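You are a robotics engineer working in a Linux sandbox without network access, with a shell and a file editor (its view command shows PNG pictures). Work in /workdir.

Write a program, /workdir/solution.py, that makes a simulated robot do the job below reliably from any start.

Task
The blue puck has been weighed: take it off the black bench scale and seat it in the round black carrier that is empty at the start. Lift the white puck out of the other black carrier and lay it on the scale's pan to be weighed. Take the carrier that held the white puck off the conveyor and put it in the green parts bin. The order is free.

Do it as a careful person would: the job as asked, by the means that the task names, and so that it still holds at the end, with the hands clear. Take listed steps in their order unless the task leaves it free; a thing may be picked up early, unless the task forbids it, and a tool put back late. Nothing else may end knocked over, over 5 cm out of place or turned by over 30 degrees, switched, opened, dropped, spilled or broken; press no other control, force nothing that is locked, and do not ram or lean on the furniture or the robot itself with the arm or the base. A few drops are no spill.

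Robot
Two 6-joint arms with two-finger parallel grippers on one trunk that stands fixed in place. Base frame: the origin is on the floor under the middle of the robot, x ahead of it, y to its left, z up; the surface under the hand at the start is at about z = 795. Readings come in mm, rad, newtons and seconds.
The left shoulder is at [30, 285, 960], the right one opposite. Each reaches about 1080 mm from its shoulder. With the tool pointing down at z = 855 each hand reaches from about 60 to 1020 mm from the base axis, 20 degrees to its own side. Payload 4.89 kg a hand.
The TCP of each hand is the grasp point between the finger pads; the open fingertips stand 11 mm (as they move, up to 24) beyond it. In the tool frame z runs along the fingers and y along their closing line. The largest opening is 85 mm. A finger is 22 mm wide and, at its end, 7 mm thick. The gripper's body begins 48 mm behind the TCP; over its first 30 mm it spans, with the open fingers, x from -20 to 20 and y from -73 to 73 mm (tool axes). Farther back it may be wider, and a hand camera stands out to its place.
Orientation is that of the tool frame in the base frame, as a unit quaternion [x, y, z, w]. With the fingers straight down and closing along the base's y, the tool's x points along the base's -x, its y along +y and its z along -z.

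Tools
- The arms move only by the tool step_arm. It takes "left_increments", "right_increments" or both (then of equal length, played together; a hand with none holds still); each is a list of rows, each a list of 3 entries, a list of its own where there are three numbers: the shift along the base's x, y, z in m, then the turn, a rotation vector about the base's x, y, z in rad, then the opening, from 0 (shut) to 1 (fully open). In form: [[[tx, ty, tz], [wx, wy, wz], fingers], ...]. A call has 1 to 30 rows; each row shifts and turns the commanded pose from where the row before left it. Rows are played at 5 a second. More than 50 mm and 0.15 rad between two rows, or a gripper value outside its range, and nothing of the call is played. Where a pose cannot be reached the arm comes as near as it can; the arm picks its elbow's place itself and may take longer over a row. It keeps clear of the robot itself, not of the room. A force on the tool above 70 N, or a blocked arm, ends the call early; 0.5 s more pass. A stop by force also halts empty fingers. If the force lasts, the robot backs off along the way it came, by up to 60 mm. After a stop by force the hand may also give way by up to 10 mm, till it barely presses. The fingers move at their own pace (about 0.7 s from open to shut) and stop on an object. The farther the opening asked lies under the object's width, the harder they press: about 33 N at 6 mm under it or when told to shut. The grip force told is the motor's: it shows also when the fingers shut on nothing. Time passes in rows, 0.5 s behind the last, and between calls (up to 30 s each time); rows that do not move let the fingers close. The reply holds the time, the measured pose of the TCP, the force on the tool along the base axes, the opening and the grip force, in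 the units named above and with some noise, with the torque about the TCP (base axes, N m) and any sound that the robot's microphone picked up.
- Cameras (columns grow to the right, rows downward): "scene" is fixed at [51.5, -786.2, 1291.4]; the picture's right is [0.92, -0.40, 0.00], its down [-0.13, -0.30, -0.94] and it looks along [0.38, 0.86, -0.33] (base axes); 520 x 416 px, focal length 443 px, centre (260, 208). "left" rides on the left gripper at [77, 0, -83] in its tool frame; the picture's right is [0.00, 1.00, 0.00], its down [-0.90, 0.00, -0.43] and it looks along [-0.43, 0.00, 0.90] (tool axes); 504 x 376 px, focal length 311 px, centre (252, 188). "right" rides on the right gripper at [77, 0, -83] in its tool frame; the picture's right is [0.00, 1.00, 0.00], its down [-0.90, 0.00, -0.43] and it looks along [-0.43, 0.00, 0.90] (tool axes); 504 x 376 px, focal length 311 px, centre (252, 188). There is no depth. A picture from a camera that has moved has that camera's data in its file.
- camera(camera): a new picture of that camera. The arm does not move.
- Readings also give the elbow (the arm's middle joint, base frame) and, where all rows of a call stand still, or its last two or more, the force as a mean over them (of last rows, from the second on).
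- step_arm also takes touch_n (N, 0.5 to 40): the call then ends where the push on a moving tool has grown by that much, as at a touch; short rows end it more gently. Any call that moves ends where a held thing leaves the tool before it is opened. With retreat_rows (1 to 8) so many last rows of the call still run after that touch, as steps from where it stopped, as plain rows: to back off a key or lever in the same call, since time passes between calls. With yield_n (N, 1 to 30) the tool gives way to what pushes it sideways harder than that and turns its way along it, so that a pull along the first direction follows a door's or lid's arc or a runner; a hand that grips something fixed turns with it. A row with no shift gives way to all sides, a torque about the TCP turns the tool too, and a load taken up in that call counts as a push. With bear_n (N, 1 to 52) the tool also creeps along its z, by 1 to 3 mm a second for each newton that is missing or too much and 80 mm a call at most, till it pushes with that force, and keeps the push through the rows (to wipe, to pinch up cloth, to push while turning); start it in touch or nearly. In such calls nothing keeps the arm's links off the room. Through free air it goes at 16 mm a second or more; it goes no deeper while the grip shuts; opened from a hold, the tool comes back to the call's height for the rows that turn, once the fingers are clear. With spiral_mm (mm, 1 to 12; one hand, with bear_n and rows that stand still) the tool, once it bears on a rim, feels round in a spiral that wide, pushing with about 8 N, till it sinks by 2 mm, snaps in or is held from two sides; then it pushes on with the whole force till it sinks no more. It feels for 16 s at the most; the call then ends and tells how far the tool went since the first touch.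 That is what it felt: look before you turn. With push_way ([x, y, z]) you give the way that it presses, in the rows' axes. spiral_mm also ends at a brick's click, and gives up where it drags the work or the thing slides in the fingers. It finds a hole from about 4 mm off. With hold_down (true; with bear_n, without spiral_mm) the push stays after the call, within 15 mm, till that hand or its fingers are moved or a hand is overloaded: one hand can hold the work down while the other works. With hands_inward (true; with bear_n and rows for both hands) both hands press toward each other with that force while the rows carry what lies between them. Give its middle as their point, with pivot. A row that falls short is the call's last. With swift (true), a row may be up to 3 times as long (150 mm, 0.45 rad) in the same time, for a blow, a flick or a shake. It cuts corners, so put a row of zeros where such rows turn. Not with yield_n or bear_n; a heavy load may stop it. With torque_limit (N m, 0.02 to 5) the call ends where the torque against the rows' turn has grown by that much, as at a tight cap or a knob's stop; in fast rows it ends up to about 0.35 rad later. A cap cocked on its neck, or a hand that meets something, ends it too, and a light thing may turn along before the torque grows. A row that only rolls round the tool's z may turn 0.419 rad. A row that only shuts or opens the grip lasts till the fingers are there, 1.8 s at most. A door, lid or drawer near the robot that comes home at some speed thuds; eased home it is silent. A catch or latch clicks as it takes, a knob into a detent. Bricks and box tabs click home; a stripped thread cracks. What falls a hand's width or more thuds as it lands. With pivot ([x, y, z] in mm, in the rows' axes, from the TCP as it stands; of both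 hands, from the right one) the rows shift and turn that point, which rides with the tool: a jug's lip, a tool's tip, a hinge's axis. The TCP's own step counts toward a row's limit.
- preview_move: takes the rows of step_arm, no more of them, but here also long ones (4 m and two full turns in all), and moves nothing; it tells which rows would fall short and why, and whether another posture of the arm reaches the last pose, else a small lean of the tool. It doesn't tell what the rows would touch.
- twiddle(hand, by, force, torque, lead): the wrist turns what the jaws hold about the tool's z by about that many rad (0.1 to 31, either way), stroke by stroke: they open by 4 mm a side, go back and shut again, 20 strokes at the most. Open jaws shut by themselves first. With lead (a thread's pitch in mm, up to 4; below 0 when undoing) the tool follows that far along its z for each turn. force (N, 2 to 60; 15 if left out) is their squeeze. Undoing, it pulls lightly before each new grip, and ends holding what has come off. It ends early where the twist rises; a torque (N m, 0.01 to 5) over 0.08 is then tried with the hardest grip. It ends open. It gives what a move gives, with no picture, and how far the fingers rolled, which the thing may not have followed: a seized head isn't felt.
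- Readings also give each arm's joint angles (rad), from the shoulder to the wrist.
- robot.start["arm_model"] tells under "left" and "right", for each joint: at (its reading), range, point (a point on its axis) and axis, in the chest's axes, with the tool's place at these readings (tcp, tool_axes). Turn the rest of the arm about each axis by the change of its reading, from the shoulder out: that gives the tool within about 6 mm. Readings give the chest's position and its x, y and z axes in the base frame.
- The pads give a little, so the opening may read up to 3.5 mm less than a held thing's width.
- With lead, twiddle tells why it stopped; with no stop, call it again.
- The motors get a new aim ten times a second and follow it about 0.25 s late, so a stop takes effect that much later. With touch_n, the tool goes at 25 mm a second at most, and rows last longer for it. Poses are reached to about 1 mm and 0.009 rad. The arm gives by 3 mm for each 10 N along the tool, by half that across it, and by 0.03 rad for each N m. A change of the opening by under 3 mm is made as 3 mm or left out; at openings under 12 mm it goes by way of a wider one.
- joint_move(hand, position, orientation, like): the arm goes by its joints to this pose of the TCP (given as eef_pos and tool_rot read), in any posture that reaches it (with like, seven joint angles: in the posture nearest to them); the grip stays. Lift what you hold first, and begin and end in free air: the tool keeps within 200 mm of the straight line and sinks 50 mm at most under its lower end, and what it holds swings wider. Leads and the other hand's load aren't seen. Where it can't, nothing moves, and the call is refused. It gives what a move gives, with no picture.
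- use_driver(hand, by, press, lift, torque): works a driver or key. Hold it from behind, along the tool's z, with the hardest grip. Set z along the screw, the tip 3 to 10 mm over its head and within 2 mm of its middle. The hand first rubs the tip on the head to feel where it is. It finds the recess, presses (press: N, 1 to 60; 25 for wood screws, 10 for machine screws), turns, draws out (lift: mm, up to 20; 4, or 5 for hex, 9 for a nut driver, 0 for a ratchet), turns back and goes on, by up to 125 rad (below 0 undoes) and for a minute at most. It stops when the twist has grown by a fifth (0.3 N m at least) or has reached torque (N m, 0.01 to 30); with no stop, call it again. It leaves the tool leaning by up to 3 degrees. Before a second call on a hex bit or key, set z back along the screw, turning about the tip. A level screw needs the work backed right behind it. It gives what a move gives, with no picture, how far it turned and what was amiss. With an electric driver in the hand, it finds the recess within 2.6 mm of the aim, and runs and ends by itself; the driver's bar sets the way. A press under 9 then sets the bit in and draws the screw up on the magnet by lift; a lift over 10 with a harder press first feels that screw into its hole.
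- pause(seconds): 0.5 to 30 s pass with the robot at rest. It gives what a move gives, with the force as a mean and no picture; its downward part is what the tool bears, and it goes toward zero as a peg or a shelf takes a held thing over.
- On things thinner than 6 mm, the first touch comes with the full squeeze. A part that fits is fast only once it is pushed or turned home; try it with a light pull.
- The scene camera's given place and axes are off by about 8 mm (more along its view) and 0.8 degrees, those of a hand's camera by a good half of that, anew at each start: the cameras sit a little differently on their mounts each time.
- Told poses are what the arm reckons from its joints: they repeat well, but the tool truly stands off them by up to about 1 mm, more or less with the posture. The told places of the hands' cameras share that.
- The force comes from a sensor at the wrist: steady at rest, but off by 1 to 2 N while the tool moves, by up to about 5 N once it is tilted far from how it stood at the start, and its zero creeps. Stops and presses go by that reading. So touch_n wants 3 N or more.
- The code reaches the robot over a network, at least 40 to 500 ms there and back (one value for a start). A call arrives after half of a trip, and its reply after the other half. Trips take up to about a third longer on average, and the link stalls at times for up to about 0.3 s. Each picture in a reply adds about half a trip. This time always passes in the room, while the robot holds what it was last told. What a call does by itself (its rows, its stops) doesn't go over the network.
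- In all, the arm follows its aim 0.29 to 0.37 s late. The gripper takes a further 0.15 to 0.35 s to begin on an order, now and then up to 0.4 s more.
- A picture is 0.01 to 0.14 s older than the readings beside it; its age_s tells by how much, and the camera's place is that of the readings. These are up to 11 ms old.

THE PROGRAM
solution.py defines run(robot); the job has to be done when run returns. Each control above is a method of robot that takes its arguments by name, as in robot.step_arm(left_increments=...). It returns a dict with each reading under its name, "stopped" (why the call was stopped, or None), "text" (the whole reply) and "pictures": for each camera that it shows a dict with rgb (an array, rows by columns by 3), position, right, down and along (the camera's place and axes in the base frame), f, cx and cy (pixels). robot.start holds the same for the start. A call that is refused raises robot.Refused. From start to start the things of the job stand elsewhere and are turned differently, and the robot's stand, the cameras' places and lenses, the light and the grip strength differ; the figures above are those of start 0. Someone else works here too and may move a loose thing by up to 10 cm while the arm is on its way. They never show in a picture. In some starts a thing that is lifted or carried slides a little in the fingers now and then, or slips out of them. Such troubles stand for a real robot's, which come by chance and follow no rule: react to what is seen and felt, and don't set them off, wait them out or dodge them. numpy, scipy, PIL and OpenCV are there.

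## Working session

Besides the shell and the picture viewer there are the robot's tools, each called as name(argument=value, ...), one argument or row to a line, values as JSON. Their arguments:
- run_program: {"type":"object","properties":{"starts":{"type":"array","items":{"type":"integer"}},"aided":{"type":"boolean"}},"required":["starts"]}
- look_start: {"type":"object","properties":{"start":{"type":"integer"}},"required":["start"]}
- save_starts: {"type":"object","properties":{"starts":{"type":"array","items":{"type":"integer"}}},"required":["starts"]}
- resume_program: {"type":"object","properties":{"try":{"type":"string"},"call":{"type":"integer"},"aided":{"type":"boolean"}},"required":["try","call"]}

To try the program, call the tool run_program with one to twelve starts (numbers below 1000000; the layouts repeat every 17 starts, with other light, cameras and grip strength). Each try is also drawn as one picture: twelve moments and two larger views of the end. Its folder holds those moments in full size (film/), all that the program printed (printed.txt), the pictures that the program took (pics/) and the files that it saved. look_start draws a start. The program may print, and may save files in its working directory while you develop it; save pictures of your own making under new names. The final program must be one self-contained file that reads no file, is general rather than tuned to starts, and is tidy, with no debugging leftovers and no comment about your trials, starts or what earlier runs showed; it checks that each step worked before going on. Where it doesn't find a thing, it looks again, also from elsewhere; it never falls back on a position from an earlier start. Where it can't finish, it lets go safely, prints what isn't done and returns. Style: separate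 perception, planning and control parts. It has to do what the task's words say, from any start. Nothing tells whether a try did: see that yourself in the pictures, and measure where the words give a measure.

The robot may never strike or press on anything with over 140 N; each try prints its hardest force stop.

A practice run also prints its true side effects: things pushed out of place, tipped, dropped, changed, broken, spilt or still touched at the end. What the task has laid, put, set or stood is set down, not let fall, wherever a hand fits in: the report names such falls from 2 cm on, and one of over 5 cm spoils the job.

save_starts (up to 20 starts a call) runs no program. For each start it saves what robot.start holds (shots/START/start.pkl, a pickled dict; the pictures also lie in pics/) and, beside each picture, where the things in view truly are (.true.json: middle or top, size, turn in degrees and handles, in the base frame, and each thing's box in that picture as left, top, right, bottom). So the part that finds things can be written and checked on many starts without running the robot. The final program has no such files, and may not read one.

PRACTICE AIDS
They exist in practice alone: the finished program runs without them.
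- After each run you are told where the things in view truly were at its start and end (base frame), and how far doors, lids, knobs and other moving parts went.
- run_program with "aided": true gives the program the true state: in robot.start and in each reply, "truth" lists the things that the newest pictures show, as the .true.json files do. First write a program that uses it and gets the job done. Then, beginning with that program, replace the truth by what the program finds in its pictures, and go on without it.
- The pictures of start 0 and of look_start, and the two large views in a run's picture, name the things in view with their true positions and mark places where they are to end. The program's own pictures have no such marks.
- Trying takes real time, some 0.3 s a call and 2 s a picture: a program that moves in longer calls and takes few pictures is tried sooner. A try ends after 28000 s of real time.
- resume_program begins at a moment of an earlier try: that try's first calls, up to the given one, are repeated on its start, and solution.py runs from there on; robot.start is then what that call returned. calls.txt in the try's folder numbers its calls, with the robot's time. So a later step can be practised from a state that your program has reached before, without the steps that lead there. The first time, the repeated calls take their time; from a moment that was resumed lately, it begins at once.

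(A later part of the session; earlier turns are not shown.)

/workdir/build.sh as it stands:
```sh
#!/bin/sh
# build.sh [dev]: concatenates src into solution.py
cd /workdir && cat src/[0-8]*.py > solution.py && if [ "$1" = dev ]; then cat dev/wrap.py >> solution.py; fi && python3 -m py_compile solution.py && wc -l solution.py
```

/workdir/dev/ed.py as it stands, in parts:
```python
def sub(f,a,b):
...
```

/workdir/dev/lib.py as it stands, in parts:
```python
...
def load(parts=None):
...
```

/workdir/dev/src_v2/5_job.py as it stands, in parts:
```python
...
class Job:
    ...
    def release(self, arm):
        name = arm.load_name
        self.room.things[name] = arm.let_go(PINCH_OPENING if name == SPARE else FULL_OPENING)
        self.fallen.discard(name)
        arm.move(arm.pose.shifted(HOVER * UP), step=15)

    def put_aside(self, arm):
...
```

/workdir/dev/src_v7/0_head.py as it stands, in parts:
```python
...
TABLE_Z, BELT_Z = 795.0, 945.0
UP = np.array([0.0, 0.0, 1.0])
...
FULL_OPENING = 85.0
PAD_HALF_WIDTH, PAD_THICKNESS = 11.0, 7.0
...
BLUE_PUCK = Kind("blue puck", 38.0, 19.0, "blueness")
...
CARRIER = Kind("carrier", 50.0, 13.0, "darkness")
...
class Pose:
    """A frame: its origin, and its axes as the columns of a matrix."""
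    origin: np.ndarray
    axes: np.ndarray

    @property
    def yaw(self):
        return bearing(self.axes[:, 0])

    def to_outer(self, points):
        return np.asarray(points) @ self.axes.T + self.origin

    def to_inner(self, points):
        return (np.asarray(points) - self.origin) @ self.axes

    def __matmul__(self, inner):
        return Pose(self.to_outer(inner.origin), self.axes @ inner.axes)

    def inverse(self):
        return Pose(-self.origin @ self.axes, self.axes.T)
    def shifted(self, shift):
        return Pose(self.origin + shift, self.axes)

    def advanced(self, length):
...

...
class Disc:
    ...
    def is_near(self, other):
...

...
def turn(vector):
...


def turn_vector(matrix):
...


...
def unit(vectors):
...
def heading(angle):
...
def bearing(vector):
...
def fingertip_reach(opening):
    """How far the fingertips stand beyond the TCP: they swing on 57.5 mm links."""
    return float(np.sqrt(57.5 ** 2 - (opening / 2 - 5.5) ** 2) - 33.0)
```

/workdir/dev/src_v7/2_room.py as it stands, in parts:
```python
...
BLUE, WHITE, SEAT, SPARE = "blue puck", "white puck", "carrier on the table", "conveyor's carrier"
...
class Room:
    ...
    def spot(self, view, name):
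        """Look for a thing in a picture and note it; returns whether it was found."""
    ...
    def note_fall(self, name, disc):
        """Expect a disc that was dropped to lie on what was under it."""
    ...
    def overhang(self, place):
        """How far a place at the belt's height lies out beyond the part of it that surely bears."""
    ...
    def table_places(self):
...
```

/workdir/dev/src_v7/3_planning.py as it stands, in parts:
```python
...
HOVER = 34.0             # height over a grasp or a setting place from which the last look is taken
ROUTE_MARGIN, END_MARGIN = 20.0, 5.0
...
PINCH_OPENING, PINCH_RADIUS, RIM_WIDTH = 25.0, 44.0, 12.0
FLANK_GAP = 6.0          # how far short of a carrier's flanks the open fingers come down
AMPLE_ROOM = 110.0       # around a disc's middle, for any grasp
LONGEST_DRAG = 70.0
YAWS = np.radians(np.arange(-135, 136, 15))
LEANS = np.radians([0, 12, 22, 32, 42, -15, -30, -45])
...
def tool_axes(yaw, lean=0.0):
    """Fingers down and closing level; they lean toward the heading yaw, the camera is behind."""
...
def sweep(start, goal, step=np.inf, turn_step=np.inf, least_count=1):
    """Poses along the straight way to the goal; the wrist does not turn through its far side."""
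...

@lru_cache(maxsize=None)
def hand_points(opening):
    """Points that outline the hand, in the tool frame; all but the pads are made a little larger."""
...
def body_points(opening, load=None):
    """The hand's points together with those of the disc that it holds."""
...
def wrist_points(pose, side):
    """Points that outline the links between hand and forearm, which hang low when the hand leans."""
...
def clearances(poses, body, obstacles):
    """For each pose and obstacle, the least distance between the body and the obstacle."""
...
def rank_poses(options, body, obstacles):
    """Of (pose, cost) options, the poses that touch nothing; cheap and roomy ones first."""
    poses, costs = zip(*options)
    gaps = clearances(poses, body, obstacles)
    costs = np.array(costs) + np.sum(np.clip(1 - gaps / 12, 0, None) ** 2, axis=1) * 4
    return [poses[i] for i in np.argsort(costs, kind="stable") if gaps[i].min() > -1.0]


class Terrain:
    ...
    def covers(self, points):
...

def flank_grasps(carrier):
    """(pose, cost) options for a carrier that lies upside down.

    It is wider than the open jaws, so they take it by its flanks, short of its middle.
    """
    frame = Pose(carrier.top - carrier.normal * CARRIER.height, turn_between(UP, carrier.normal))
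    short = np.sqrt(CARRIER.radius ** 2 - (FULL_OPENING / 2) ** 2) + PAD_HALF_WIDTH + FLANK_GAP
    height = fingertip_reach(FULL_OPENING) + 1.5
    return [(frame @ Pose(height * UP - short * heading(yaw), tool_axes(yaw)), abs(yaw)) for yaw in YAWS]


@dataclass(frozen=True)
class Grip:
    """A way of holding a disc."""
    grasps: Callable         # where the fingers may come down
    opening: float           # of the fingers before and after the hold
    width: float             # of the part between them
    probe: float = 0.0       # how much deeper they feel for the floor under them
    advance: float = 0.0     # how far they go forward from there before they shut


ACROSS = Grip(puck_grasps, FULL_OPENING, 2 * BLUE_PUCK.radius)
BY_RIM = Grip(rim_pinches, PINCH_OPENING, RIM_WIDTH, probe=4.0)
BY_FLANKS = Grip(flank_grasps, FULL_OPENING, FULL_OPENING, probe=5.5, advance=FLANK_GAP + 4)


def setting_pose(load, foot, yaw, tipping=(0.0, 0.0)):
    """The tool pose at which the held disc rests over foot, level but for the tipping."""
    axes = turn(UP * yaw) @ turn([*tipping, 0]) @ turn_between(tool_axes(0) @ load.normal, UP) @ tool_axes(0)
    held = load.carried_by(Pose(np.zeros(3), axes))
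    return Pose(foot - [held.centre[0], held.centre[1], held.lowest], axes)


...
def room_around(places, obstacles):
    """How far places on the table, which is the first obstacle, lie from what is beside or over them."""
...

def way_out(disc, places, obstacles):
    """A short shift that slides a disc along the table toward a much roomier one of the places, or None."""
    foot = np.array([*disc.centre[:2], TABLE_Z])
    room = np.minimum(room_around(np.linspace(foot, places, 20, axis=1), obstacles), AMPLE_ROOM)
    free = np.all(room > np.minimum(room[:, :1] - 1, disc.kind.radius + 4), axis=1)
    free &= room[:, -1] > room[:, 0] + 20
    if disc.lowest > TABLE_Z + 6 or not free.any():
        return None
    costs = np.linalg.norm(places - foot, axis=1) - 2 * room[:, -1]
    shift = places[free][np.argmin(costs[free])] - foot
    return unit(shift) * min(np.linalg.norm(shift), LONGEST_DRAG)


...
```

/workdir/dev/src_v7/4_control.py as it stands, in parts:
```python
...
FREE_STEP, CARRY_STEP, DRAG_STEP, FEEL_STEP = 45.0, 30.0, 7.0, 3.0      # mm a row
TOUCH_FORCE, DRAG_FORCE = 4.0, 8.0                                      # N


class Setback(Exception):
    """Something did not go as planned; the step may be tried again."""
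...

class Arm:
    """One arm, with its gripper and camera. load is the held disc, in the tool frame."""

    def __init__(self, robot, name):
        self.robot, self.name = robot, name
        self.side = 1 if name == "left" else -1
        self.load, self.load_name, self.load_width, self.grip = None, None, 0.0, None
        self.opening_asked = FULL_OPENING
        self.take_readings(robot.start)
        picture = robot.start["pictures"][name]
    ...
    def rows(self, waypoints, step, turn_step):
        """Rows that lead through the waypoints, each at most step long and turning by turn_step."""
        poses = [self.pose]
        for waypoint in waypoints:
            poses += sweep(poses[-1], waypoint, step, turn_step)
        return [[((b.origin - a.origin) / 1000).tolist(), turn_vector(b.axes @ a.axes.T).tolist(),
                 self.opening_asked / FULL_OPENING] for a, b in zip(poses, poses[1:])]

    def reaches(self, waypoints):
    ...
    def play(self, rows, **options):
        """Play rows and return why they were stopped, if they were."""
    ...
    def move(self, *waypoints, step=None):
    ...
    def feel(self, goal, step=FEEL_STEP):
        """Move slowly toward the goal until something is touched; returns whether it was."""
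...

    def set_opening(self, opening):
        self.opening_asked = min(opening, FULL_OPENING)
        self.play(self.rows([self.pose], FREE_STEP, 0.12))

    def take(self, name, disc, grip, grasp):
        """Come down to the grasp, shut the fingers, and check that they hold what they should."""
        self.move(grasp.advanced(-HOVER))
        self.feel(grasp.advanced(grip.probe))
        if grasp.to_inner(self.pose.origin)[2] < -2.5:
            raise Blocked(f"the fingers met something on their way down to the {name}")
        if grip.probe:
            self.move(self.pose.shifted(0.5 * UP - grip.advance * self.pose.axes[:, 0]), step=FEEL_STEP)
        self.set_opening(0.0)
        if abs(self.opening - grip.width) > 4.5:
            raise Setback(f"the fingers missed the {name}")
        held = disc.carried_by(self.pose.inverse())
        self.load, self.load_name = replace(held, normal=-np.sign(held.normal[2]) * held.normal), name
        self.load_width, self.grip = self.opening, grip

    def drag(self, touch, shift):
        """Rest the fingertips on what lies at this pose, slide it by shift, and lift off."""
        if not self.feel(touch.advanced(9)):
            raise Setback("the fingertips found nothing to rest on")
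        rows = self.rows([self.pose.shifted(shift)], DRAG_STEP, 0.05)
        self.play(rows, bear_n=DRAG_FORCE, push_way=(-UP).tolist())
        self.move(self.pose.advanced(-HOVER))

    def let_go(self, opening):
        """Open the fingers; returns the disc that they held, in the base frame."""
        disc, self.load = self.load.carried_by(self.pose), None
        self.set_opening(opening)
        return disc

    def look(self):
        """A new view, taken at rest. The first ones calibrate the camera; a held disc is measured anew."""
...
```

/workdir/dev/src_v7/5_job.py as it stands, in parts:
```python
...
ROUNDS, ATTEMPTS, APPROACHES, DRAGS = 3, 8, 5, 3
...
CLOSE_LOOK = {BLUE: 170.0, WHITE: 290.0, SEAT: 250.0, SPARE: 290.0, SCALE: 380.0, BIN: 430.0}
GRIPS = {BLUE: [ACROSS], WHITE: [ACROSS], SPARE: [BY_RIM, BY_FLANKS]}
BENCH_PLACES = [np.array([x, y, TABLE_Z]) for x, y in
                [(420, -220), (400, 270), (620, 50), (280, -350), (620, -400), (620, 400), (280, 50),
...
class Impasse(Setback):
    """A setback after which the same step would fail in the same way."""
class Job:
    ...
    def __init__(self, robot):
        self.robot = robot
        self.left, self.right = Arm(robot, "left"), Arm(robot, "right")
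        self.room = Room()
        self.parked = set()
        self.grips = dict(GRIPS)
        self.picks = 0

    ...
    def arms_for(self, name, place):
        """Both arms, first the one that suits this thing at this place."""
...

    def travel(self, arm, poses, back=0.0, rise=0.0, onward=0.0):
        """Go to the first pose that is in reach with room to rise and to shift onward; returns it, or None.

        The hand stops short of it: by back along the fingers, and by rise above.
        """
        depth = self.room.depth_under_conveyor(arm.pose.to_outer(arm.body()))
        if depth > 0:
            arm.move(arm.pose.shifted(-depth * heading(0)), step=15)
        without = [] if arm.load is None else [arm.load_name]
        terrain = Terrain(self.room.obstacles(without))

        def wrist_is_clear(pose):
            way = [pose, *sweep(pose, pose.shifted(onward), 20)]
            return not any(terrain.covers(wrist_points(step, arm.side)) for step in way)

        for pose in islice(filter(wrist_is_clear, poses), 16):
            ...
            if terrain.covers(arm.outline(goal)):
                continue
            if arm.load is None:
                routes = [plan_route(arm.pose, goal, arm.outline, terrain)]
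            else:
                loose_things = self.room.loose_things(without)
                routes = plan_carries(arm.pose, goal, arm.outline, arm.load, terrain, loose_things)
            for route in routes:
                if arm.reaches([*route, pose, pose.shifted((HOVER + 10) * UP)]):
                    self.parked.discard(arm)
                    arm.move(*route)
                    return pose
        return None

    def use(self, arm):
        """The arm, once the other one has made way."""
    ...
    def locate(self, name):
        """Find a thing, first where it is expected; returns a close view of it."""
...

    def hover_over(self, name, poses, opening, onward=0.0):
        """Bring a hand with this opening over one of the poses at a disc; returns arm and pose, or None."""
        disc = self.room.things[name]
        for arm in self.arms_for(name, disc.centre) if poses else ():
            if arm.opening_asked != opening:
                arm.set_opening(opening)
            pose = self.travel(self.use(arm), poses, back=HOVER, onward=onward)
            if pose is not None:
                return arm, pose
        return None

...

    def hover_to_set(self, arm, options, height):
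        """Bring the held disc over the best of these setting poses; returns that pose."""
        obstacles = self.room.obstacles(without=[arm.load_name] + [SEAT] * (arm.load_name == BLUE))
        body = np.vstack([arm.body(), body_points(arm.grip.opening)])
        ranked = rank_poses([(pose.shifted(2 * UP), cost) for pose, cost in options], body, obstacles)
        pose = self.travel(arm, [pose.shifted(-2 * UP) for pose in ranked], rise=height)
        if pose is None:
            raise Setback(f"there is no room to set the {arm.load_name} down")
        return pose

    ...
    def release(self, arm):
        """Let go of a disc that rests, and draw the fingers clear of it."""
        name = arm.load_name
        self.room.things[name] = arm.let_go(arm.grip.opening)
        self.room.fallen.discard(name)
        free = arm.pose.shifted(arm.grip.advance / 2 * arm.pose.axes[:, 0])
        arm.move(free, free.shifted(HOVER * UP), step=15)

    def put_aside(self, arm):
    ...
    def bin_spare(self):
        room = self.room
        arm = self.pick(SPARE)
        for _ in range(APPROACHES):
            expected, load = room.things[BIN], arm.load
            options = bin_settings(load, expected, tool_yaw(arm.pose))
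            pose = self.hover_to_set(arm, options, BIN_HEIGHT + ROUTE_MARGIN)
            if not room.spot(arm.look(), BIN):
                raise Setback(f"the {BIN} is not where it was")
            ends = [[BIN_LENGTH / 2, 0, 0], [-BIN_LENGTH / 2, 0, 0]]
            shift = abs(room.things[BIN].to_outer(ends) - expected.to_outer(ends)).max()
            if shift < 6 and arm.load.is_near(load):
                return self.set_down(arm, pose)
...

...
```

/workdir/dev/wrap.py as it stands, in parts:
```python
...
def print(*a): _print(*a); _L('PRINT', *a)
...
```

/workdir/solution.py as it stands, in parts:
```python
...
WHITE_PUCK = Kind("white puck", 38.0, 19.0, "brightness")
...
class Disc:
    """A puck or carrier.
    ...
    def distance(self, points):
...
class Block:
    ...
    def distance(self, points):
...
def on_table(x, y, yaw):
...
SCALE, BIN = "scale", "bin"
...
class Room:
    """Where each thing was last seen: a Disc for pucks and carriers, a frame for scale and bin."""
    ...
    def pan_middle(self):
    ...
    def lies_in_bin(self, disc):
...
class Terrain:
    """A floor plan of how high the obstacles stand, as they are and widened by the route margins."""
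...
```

```bash
cd /workdir
cat dev/ed.py; cd dev; python3 - <<'EOF'
from ed import sub
# ---------------- planning
sub(3, '''FLANK_GAP = 6.0          # how far short of a carrier's flanks the open fingers come down
''', '')
sub(3, '''LONGEST_DRAG = 70.0
''', '''LONGEST_DRAG, TOPPLING_DRAG = 70.0, 50.0
OVERTURN_LENGTH = 130.0  # how far on a carrier comes to lie when it is turned over
''')
sub(3, '''    """Of (pose, cost) options, the poses that touch nothing; cheap and roomy ones first."""
''', '''    """Of (pose, cost) options, the poses that touch nothing; cheap and roomy ones first."""
    if not options:
        return []
''')
s = open('../src/3_planning.py').read()
a = s.index('def flank_grasps'); b = s.index('def setting_pose')
s = s[:a] + '''@dataclass(frozen=True)
class Grip:
    """A way of holding a disc."""
    grasps: Callable         # where the fingers may come down
    opening: float           # of the fingers before and after the hold
    width: float             # of the part between them
    probe: float = 0.0       # how much deeper they feel for the floor under them


ACROSS = Grip(puck_grasps, FULL_OPENING, 2 * BLUE_PUCK.radius)
BY_RIM = Grip(rim_pinches, PINCH_OPENING, RIM_WIDTH, probe=4.0)


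''' + s[b:]
a = s.index('def way_out')
s = s[:a] + '''def slides_freely(disc, places, obstacles):
    """For each place on the table, whether the disc gets there in a straight line."""
    foot = np.array([*disc.centre[:2], TABLE_Z])
    room = room_around(np.linspace(foot, places, 20, axis=1), obstacles)
    return np.all(room > np.minimum(room[:, :1] - 1, disc.kind.radius + 4), axis=1) & disc.is_on_table


def way_out(disc, places, obstacles):
    """A short shift that slides a disc along the table toward a much roomier one of the places, or None."""
    foot = np.array([*disc.centre[:2], TABLE_Z])
    here, *there = np.minimum(room_around(np.vstack([foot, places]), obstacles), AMPLE_ROOM)
    free = slides_freely(disc, places, obstacles) & (there > here + 20)
    if not free.any():
        return None
    costs = np.linalg.norm(places - foot, axis=1) - 2 * np.array(there)
    shift = places[free][np.argmin(costs[free])] - foot
    return unit(shift) * min(np.linalg.norm(shift), LONGEST_DRAG)


def way_down(disc, obstacles):
    """The shift of a standing disc's crest that topples it to its roomier side."""
    foot = np.array([*disc.centre[:2], TABLE_Z])
    shifts = np.outer([1, -1], TOPPLING_DRAG * heading(bearing(disc.normal)))
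    return shifts[np.argmax(room_around(foot + shifts, obstacles))]


def top_touches(disc, shift):
    """(pose, cost) options for resting the shut fingertips on a disc in order to slide it by shift."""
    top, span = disc.top, disc.kind.radius
    if disc.stands:
        top, span = max(disc.corners, key=lambda point: point[2]), PAD_THICKNESS
    options = []
    for yaw, lean, share in product(YAWS, LEANS, (0.3, 0.5, 0.7)):
        axes = tool_axes(yaw, lean)
        lowest_corner = axes @ [PAD_HALF_WIDTH * np.sign(lean), 0, fingertip_reach(0)]
        tcp = top + share * span * unit(shift) - lowest_corner
        options.append((Pose(tcp, axes), abs(yaw) + abs(lean) + share))
    return options


def overturning_touches(carrier, places, obstacles):
    """(pose, cost) options for turning over a carrier that lies upside down, toward one of the places.

    It is wider than the open jaws: one fingertip lies against its wall, the other rests on its top.
    """
    options, slant = [], 0.08
    for yaw, side in product(YAWS, (1, -1)) if carrier.tilt < 0.05 else ():
        way = side * heading(yaw + np.pi / 2)
        landing = np.array([[*carrier.centre[:2], TABLE_Z]]) + OVERTURN_LENGTH * way
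        if np.linalg.norm(places - landing, axis=1).min() < 25 and slides_freely(carrier, landing, obstacles):
            wall = carrier.top - (CARRIER.radius + 0.5) * way - slant * FULL_OPENING * UP
            for lean in LEANS[:3]:
                axes = turn(slant * np.cross(way, UP)) @ tool_axes(yaw, lean)
                corner = fingertip(-side, FULL_OPENING) + [PAD_HALF_WIDTH * np.sign(lean), 0, 0]
                options.append((Pose(wall - axes @ corner, axes), abs(yaw) + 5 * lean))
    return options


class Overturn:
    """The way of the hand that turns a carrier over its far edge, from one of those touches.

    The hand first rolls up with the carrier. Then the closing fingers stand it steep enough for
    its foot not to slide, and the fingertip on its wall draws it over the top.
    """
    ROLL, LAST_TILT, LAST_OPENING = np.radians(60), np.radians(100), 23.0

    def __init__(self, touch):
        side = -np.sign(touch.axes[2, 1])
        self.way = heading(bearing(-side * touch.axes[:, 1]))
        across, tip = np.cross(UP, self.way), touch.to_outer(fingertip(side, FULL_OPENING))
        foot = np.array([*tip[:2], TABLE_Z]) + 2 * CARRIER.radius * self.way

        def pose_at(tilt, opening):
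            axes = turn(min(tilt, self.ROLL) * across) @ touch.axes
            return Pose(foot + turn(tilt * across) @ (tip - foot) - axes @ fingertip(side, opening), axes)

        self.rolling = [pose_at(tilt, FULL_OPENING) for tilt in np.linspace(0, self.ROLL, 19)]
        self.openings = np.geomspace(FULL_OPENING, self.LAST_OPENING, 23)
        self.closing = list(map(pose_at, np.linspace(self.ROLL, self.LAST_TILT, 23), self.openings))
        self.end = self.closing[-1].shifted(TOPPLING_DRAG * self.way)

    @property
    def waypoints(self):
        return [*self.rolling[3::3], *self.closing[11::11], self.end, self.end.advanced(-HOVER)]

    def is_clear(self, obstacles):
        stages = (self.waypoints[:7], FULL_OPENING), (self.waypoints[7:], self.LAST_OPENING + 12)
        return all(clearances(poses, body_points(opening), obstacles).min() > -1 for poses, opening in stages)
'''
open('../src/3_planning.py', 'w').write(s)

sub(0, '''    @property
    def top(self):
''', '''    @property
    def is_on_table(self):
        return self.lowest < TABLE_Z + 6

    @property
    def top(self):
''')
sub(0, '''    return float(np.sqrt(57.5 ** 2 - (opening / 2 - 5.5) ** 2) - 33.0)
''', '''    return float(np.sqrt(57.5 ** 2 - (opening / 2 - 5.5) ** 2) - 33.0)


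def fingertip(side, opening):
    """The middle of a finger's inner tip edge, in the tool frame."""
    return np.array([0.0, side * opening / 2, fingertip_reach(opening)])
''')

# ---------------- control
sub(4, '''TOUCH_FORCE, DRAG_FORCE = 4.0, 8.0                                      # N
''', '''TOUCH_FORCE, DRAG_FORCE, PIN_FORCE = 4.0, 11.0, 42.0                    # N
''')
sub(4, '''class Arm:
''', '''def rows_along(poses, openings):
    """The rows from each pose to the next, with the opening or openings to be asked at the poses."""
    openings = np.broadcast_to(openings, len(poses)) / FULL_OPENING
    return [[((b.origin - a.origin) / 1000).tolist(), turn_vector(b.axes @ a.axes.T).tolist(), float(opening)]
            for a, b, opening in zip(poses, poses[1:], openings[1:])]


class Arm:
''')
sub(4, '''        return [[((b.origin - a.origin) / 1000).tolist(), turn_vector(b.axes @ a.axes.T).tolist(),
                 self.opening_asked / FULL_OPENING] for a, b in zip(poses, poses[1:])]
''', '''        return rows_along(poses, self.opening_asked)
''')
sub(4, '''    def set_opening(self, opening):
''', '''    def bear_down(self, rows, force):
        """Play rows while the tool keeps pressing down; returns why they were stopped, if they were."""
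        return self.play(rows, bear_n=force, push_way=(-UP).tolist())

    def set_opening(self, opening):
''')
sub(4, '''            self.move(self.pose.shifted(0.5 * UP - grip.advance * self.pose.axes[:, 0]), step=FEEL_STEP)
''', '''            self.move(self.pose.shifted(0.5 * UP))
''')
s = open('../src/4_control.py').read()
a = s.index('    def drag('); b = s.index('    def let_go')
s = s[:a] + '''    def rest_on(self, touch):
        """Bring the fingertips down on what lies at this pose."""
        self.move(touch.advanced(-HOVER))
        if not self.feel(touch.advanced(9)):
            raise Setback("the fingertips found nothing to rest on")
        if touch.to_inner(self.pose.origin)[2] < -9:
            raise Setback("the fingertips met something on their way down")

    def drag(self, shift):
        """Slide what the fingertips rest on by shift, and lift off."""
        self.bear_down(self.rows([self.pose] * 3 + [self.pose.shifted(shift)], DRAG_STEP, 0.05), DRAG_FORCE)
        self.move(self.pose.advanced(-HOVER), step=DRAG_STEP)

    def overturn(self, turning):
        """Turn over the carrier that the fingers rest on; pinned down, it bears their squeeze."""
        first, last = turning.rolling[0], turning.rolling[-1]
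        self.opening_asked = squeeze = FULL_OPENING - 5
        rows = rows_along([first] * 6, FULL_OPENING) + rows_along([first] * 6 + turning.rolling, squeeze)
        if self.bear_down(rows, PIN_FORCE) or self.pose.origin[2] < last.origin[2] - 10:
            self.set_opening(FULL_OPENING)
            raise Setback("the carrier did not rise with the fingers")
        self.bear_down(rows_along([last] * 6, squeeze)
                       + rows_along(turning.closing, np.minimum(turning.openings, squeeze)), DRAG_FORCE)
        self.opening_asked = min(self.opening + 4, FULL_OPENING)
        self.drag(TOPPLING_DRAG * turning.way)

''' + s[b:]
open('../src/4_control.py', 'w').write(s)

# ---------------- job
sub(5, '''GRIPS = {BLUE: [ACROSS], WHITE: [ACROSS], SPARE: [BY_RIM, BY_FLANKS]}
''', '''GRIPS = {BLUE: ACROSS, WHITE: ACROSS, SPARE: BY_RIM}
''')
sub(5, '''        self.grips = dict(GRIPS)
''', '''        self.spare_is_upside_down = False
''')
sub(5, '''    def travel(self, arm, poses, back=0.0, rise=0.0, onward=0.0):
        """Go to the first pose that is in reach with room to rise and to shift onward; returns it, or None.

        The hand stops short of it: by back along the fingers, and by rise above.
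        """''', '''    def travel(self, arm, poses, back=0.0, rise=0.0, onward=lift_off):
        """Go to the first pose from which the hand can also go its way onward; returns it, or None.

        The hand stops short of it: by back along the fingers, and by rise above.
        """''')
sub(5, '''            way = [pose, *sweep(pose, pose.shifted(onward), 20)]
            return not any(terrain.covers(wrist_points(step, arm.side)) for step in way)
''', '''            return not any(terrain.covers(wrist_points(step, arm.side)) for step in (pose, *onward(pose)))
''')
sub(5, '''arm.reaches([*route, pose, pose.shifted((HOVER + 10) * UP)]):''', '''arm.reaches([*route, pose, *onward(pose)]):''')
s = open('../src/5_job.py').read()
a = s.index('    def hover_over('); b = s.index('    def hover_to_set')
s = s[:a] + '''    def hover_over(self, name, poses, opening, onward=lift_off):
        """Bring a hand with this opening over one of the poses at a disc; returns arm and pose, or None."""
        disc = self.room.things[name]
        for arm in self.arms_for(name, disc.centre) if poses else ():
            if arm.opening_asked != opening:
                arm.set_opening(opening)
            pose = self.travel(self.use(arm), poses, back=HOVER, onward=onward)
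            if pose is not None:
                return arm, pose
        return None

    def hover_to_pick(self, name):
        grip = GRIPS[name]
        options = [(pose, cost + self.room.overhang(pose.origin) / 10)
                   for pose, cost in grip.grasps(self.room.things[name])]
        grasps = rank_poses(options, body_points(grip.opening), self.room.obstacles(without=[name]))
        return self.hover_over(name, grasps, grip.opening)

    def hover_to_overturn(self, name):
        obstacles = self.room.obstacles(without=[name])
        options = overturning_touches(self.room.things[name], self.room.table_places(), obstacles)
        touches = [touch for touch in rank_poses(options, body_points(FULL_OPENING), obstacles)
                   if Overturn(touch).is_clear(obstacles)]
        return self.hover_over(name, touches, FULL_OPENING, onward=lambda touch: Overturn(touch).waypoints)

    def draw_out(self, name):
        """Topple a disc that stands, or slide one that lies into the open; returns whether that was tried."""
        disc, obstacles = self.room.things[name], self.room.obstacles(without=[name])
        places = self.room.table_places()
        shift = way_down(disc, obstacles) if disc.stands else way_out(disc, places, obstacles)
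        if shift is None:
            return False

        def onward(touch):
            return sweep(touch, touch.shifted(shift - disc.kind.height * UP), 20)

        touches = [touch for touch in rank_poses(top_touches(disc, shift), body_points(0), obstacles)
                   if clearances(sweep(touch, touch.shifted(shift), 20), body_points(0), obstacles).min() > -1]
        hovering = self.hover_over(name, touches, 0.0, onward)
        if hovering is None:
            return False
        arm, touch = hovering
        arm.rest_on(touch)
        arm.drag(shift)
        self.room.note_fall(name, replace(disc, centre=disc.centre + shift))
        self.locate(name)
        return True

    def approach(self, name, hover):
        """Hover over a disc until two looks agree on its place, making room first if need be.

        Returns the arm and the pose to which it is to come down.
        """
        confirmed, drags = False, iter(range(DRAGS, -1, -1))
        for _ in range(APPROACHES):
            while (hovering := hover(name)) is None:
                if not (next(drags) and self.draw_out(name)):
                    raise Impasse(f"no hand can get at the {name}")
            (arm, pose), expected = hovering, self.room.things[name]
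            if self.room.spot(arm.look(), name) or confirmed:
                if self.room.things[name].is_near(expected):
                    return arm, pose.shifted(self.room.things[name].centre - expected.centre)
            else:
                self.locate(name)
                confirmed = self.room.things[name].is_near(expected)
        raise Setback(f"the {name} does not stay where it was seen")

    def pick(self, name):
        """Take a disc up; returns the arm that holds it."""
        arm, grasp = self.approach(name, self.hover_to_pick)
        self.picks += 1
        arm.take(name, self.room.things[name], GRIPS[name], grasp)
        arm.move(arm.pose.shifted(ROUTE_MARGIN * UP), step=10)
        return arm

    def pick_spare(self):
        """Take the carrier up. If the fingers find no recess, it is turned over before the next try."""
        if self.spare_is_upside_down:
            self.spare_is_upside_down = False
            self.turn_over(SPARE)
        try:
            return self.pick(SPARE)
        except Blocked:
            self.spare_is_upside_down = self.room.things[SPARE].is_on_table
            raise

    def turn_over(self, name):
        if self.room.things[name].stands:
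            self.draw_out(name)
            return
        arm, touch = self.approach(name, self.hover_to_overturn)
        disc, turning = self.room.things[name], Overturn(touch)
        arm.rest_on(touch)
        arm.overturn(turning)
        self.room.note_fall(name, replace(disc, centre=disc.centre + OVERTURN_LENGTH * turning.way))
        self.locate(name)

''' + s[b:]
open('../src/5_job.py', 'w').write(s)
sub(5, '''        free = arm.pose.shifted(arm.grip.advance / 2 * arm.pose.axes[:, 0])
        arm.move(free, free.shifted(HOVER * UP), step=15)
''', '''        arm.move(arm.pose.shifted(HOVER * UP), step=15)
''')
sub(5, '''        arm = self.pick(SPARE)
        for _ in range(APPROACHES):''', '''        arm = self.pick_spare()
        for _ in range(APPROACHES):''')
sub(3, '''@lru_cache(maxsize=None)
''', '''def lift_off(pose):
    return [pose.shifted((HOVER + 10) * UP)]


@lru_cache(maxsize=None)
''')
EOF
cd ..; ./build.sh; ls shots | head -30; ls shots/0; python3 - <<'EOF'
import json,glob
for s in range(17):
    things={}
    for f in glob.glob(f'/workdir/shots/{s}/*.true.json')+glob.glob(f'/workdir/shots/{s}/*/*.true.json'):
        d=json.load(open(f)); d=d if isinstance(d,list) else d.get('things',d)
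        for t in d: things[(t['name'],tuple(t.get('centre',t.get('top',[0]))))]=t
    print(s,[(k[0],k[1],t.get('yaw')) for k,t in things.items() if k[0] in('parts bin','bench scale','puck carrier')])
EOF
```

```text
def sub(f,a,b):
    f='/workdir/src/'+{0:'0_head',1:'1_perception',2:'2_room',3:'3_planning',4:'4_control',5:'5_job'}[f]+'.py'
    s=open(f).read(); assert s.count(a)==1,(f,a,s.count(a)); open(f,'w').write(s.replace(a,b))
1746 solution.py
0
1
10
11
12
13
14
15
16
2
3
4
5
6
7
8
9
pics
start.pkl
0 [('puck carrier', (796.0, 114.0, 952.0), -90.0), ('parts bin', (332.0, 181.0, 857.0), -175.0), ('bench scale', (470.0, -135.0, 804.0), -90.0)]
1 [('puck carrier', (846.0, 214.0, 952.0), -90.0), ('parts bin', (486.0, 321.0, 857.0), -37.0), ('puck carrier', (451.0, -211.0, 801.0), -15.0)]
2 [('puck carrier', (846.0, 114.0, 952.0), -90.0), ('puck carrier', (617.0, -356.0, 801.0), 138.0), ('bench scale', (520.0, -135.0, 804.0), -90.0), ('parts bin', (435.0, 261.0, 857.0), 18.0)]
3 [('puck carrier', (846.0, 164.0, 952.0), -90.0), ('parts bin', (488.0, 154.0, 857.0), -163.0), ('bench scale', (520.0, -85.0, 804.0), -90.0), ('puck carrier', (483.0, -320.0, 801.0), -7.0)]
4 [('puck carrier', (846.0, 214.0, 952.0), -90.0), ('parts bin', (465.0, 367.0, 857.0), 145.0)]
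5 [('puck carrier', (896.0, 164.0, 952.0), -90.0), ('parts bin', (485.0, 375.0, 857.0), -174.0), ('bench scale', (570.0, -85.0, 804.0), -90.0)]
6 [('puck carrier', (896.0, 164.0, 952.0), -90.0), ('parts bin', (487.0, 167.0, 857.0), 57.0), ('bench scale', (570.0, -85.0, 804.0), -90.0)]
7 [('puck carrier', (846.0, 214.0, 952.0), -90.0), ('parts bin', (395.0, 380.0, 857.0), -2.0), ('bench scale', (520.0, -35.0, 804.0), -90.0), ('puck carrier', (484.0, -203.0, 801.0), 0.0)]
8 [('puck carrier', (846.0, 164.0, 952.0), -90.0), ('puck carrier', (576.0, -272.0, 801.0), -52.0), ('parts bin', (470.0, 171.0, 857.0), 16.0)]
9 [('puck carrier', (846.0, 114.0, 952.0), -90.0), ('parts bin', (384.0, 289.0, 857.0), -122.0)]
10 [('puck carrier', (846.0, 114.0, 952.0), -90.0), ('puck carrier', (458.0, -299.0, 801.0), -67.0), ('bench scale', (520.0, -135.0, 804.0), -90.0), ('parts bin', (356.0, 312.0, 857.0), -134.0)]
11 [('puck carrier', (796.0, 114.0, 952.0), -90.0), ('parts bin', (411.0, 295.0, 857.0), 46.0), ('puck carrier', (504.0, -310.0, 801.0), 121.0)]
12 [('puck carrier', (896.0, 114.0, 952.0), -90.0), ('puck carrier', (504.0, -365.0, 801.0), -120.0), ('parts bin', (428.0, 137.0, 857.0), -125.0)]
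13 [('puck carrier', (896.0, 214.0, 952.0), -90.0), ('parts bin', (500.0, 422.0, 857.0), -72.0), ('bench scale', (570.0, -35.0, 804.0), -90.0)]
14 [('puck carrier', (896.0, 164.0, 952.0), -90.0), ('puck carrier', (605.0, -278.0, 801.0), 99.0), ('bench scale', (570.0, -85.0, 804.0), -90.0), ('parts bin', (537.0, 370.0, 857.0), 21.0)]
15 [('puck carrier', (896.0, 114.0, 952.0), -90.0), ('parts bin', (414.0, 150.0, 857.0), 107.0), ('puck carrier', (370.0, -190.0, 801.0), -78.0), ('bench scale', (570.0, -135.0, 804.0), -90.0)]
16 [('puck carrier', (796.0, 114.0, 952.0), -90.0), ('parts bin', (304.0, 110.0, 857.0), -143.0), ('puck carrier', (423.0, -389.0, 801.0), 54.0), ('bench scale', (470.0, -135.0, 804.0), -90.0)]
```

```bash
cd /workdir/dev; python3 - <<'EOF'
from ed import sub
sub(2, '''    def obstacles(self, without=()):
''', '''    def note_push(self, name, shift):
        """Expect a disc that was slid or tipped over by shift to lie flat on the table."""
        disc = self.things[name]
        centre = np.array([*(disc.centre + shift)[:2], TABLE_Z + disc.kind.height / 2])
        self.things[name] = Disc(disc.kind, centre, UP)

    def obstacles(self, without=()):
''')
sub(5, "self.room.note_fall(name, replace(disc, centre=disc.centre + shift))", "self.room.note_push(name, shift)")
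sub(5, '''        disc, turning = self.room.things[name], Overturn(touch)
''', '''        turning = Overturn(touch)
''')
sub(5, "self.room.note_fall(name, replace(disc, centre=disc.centre + OVERTURN_LENGTH * turning.way))", "self.room.note_push(name, OVERTURN_LENGTH * turning.way)")
EOF
cd ..; ./build.sh; nproc; cat > dev/feas.py <<'EOF'
import sys, time; sys.path.insert(0, '/workdir')
import importlib.util
spec = importlib.util.spec_from_file_location('S', '/workdir/dev/sol_feas.py'); S = importlib.util.module_from_spec(spec); sys.modules['S'] = S; spec.loader.exec_module(S)
globals().update(vars(S)); __name__ = '__main__'
from multiprocessing import Pool
L = {0: (796,114,332,181,-175), 1: (846,214,486,321,-37), 2: (846,114,435,261,18), 3: (846,164,488,154,-163), 4: (846,214,465,367,145), 5: (896,164,485,375,-174), 6: (896,164,487,167,57), 7: (846,214,395,380,-2), 8: (846,164,470,171,16), 9: (846,114,384,289,-122), 10: (846,114,356,312,-134), 11: (796,114,411,295,46), 12: (896,114,428,137,-125), 13: (896,214,500,422,-72), 14: (896,164,537,370,21), 15: (896,114,414,150,107), 16: (796,114,304,110,-143)}
def mk(l):
    wx, wy, bx, by, a = L[l]; room = Room(); room.conveyor = on_table(wx, wy, 0)
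    room.things[BIN] = on_table(bx, by, np.radians(a - 90)); room.things[SCALE] = on_table(wx - 326, wy - 249, 0)
    room.things[WHITE] = Disc(WHITE_PUCK, room.pan_middle() + 9.5 * UP, UP)
    return room
def flips(room, terrain):
    obstacles = room.obstacles(without=[SPARE])
    options = overturning_touches(room.things[SPARE], room.table_places(), obstacles)
    for t in rank_poses(options, body_points(FULL_OPENING), obstacles):
        o = Overturn(t)
        for side in (1, -1):
            if not any(terrain.covers(wrist_points(p, side)) for p in (t, *o.waypoints)) and o.is_clear(obstacles): return o
def case(a):
    l, x, y = a; room = mk(l); obstacles = room.obstacles(); terrain = Terrain(obstacles)
    d = Disc(CARRIER, np.array([x, y, TABLE_Z + 6.5]), UP)
    if min(o.distance(d.centre[None])[0] for o in obstacles[1:]) < 50 or room.lies_in_bin(d): return ' '
    room.things[SPARE] = d
    for n in range(DRAGS + 1):
        if flips(room, terrain): return str(n)
        sh = way_out(room.things[SPARE], room.table_places(), obstacles)
        if sh is None: return 'x'
        room.note_push(SPARE, sh)
    return 'X'
import __main__; __main__.case = case; case.__module__ = '__main__'
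with Pool() as p:
    tot = ''
    for l in map(int, sys.argv[1:]):
        wx, wy = L[l][:2]; xs = np.arange(-110, -440, -30); ys = np.arange(220, -141, -30)
        r = p.map(case, [(l, wx + x, wy + y) for x in xs for y in ys]); tot += ''.join(r)
        print('layout', l); print('\n'.join(f'{x:5d} ' + ' '.join(r[i * len(ys):(i + 1) * len(ys)]) for i, x in enumerate(xs)), flush=True)
    print({c: tot.count(c) for c in sorted(set(tot))})
EOF
cp solution.py dev/sol_feas.py; time python3 dev/feas.py 7 4
```

```text
1752 solution.py
2
layout 7
 -110               1 1 1 1 1 1
 -140               1 1 1 1 1 1
 -170         0 0 0 0 0 0 0 0 0
 -200     0 0 0 0 0 0 0 0 0 0  
 -230 0 0 0 0 0 0 0 0 0 0 0 0  
 -260 0 0 0 0 0 0 0 0 0 0 0 0  
 -290 1 1 1 1 1 1 0 0 0 0 0 0  
 -320 x x x 1 1 1 1 0 0 0 0 0  
 -350                 0 0 0 0  
 -380                 0 0 0 0  
 -410                 0 0 0 0  
layout 4
 -110               1 2 2 2 2 1
 -140               1 1 1 1 1 1
 -170         0 0 0 1 1 1 1 0 0
 -200     1 1 0 0 0 0 0 x 0 0  
 -230       1 0 0 0 0 0 0 0 0  
 -260         1 1 0 0 0 0 0 0  
 -290             1 0 0 0 0 0  
 -320               1 0 0 0 0  
 -350                 0 0 0 0  
 -380                   0 0 0  
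 -410                   0 0 0  
{' ': 126, '0': 111, '1': 41, '2': 4, 'x': 4}
real	0m24.087s
user	0m43.225s
sys	0m1.743s
```

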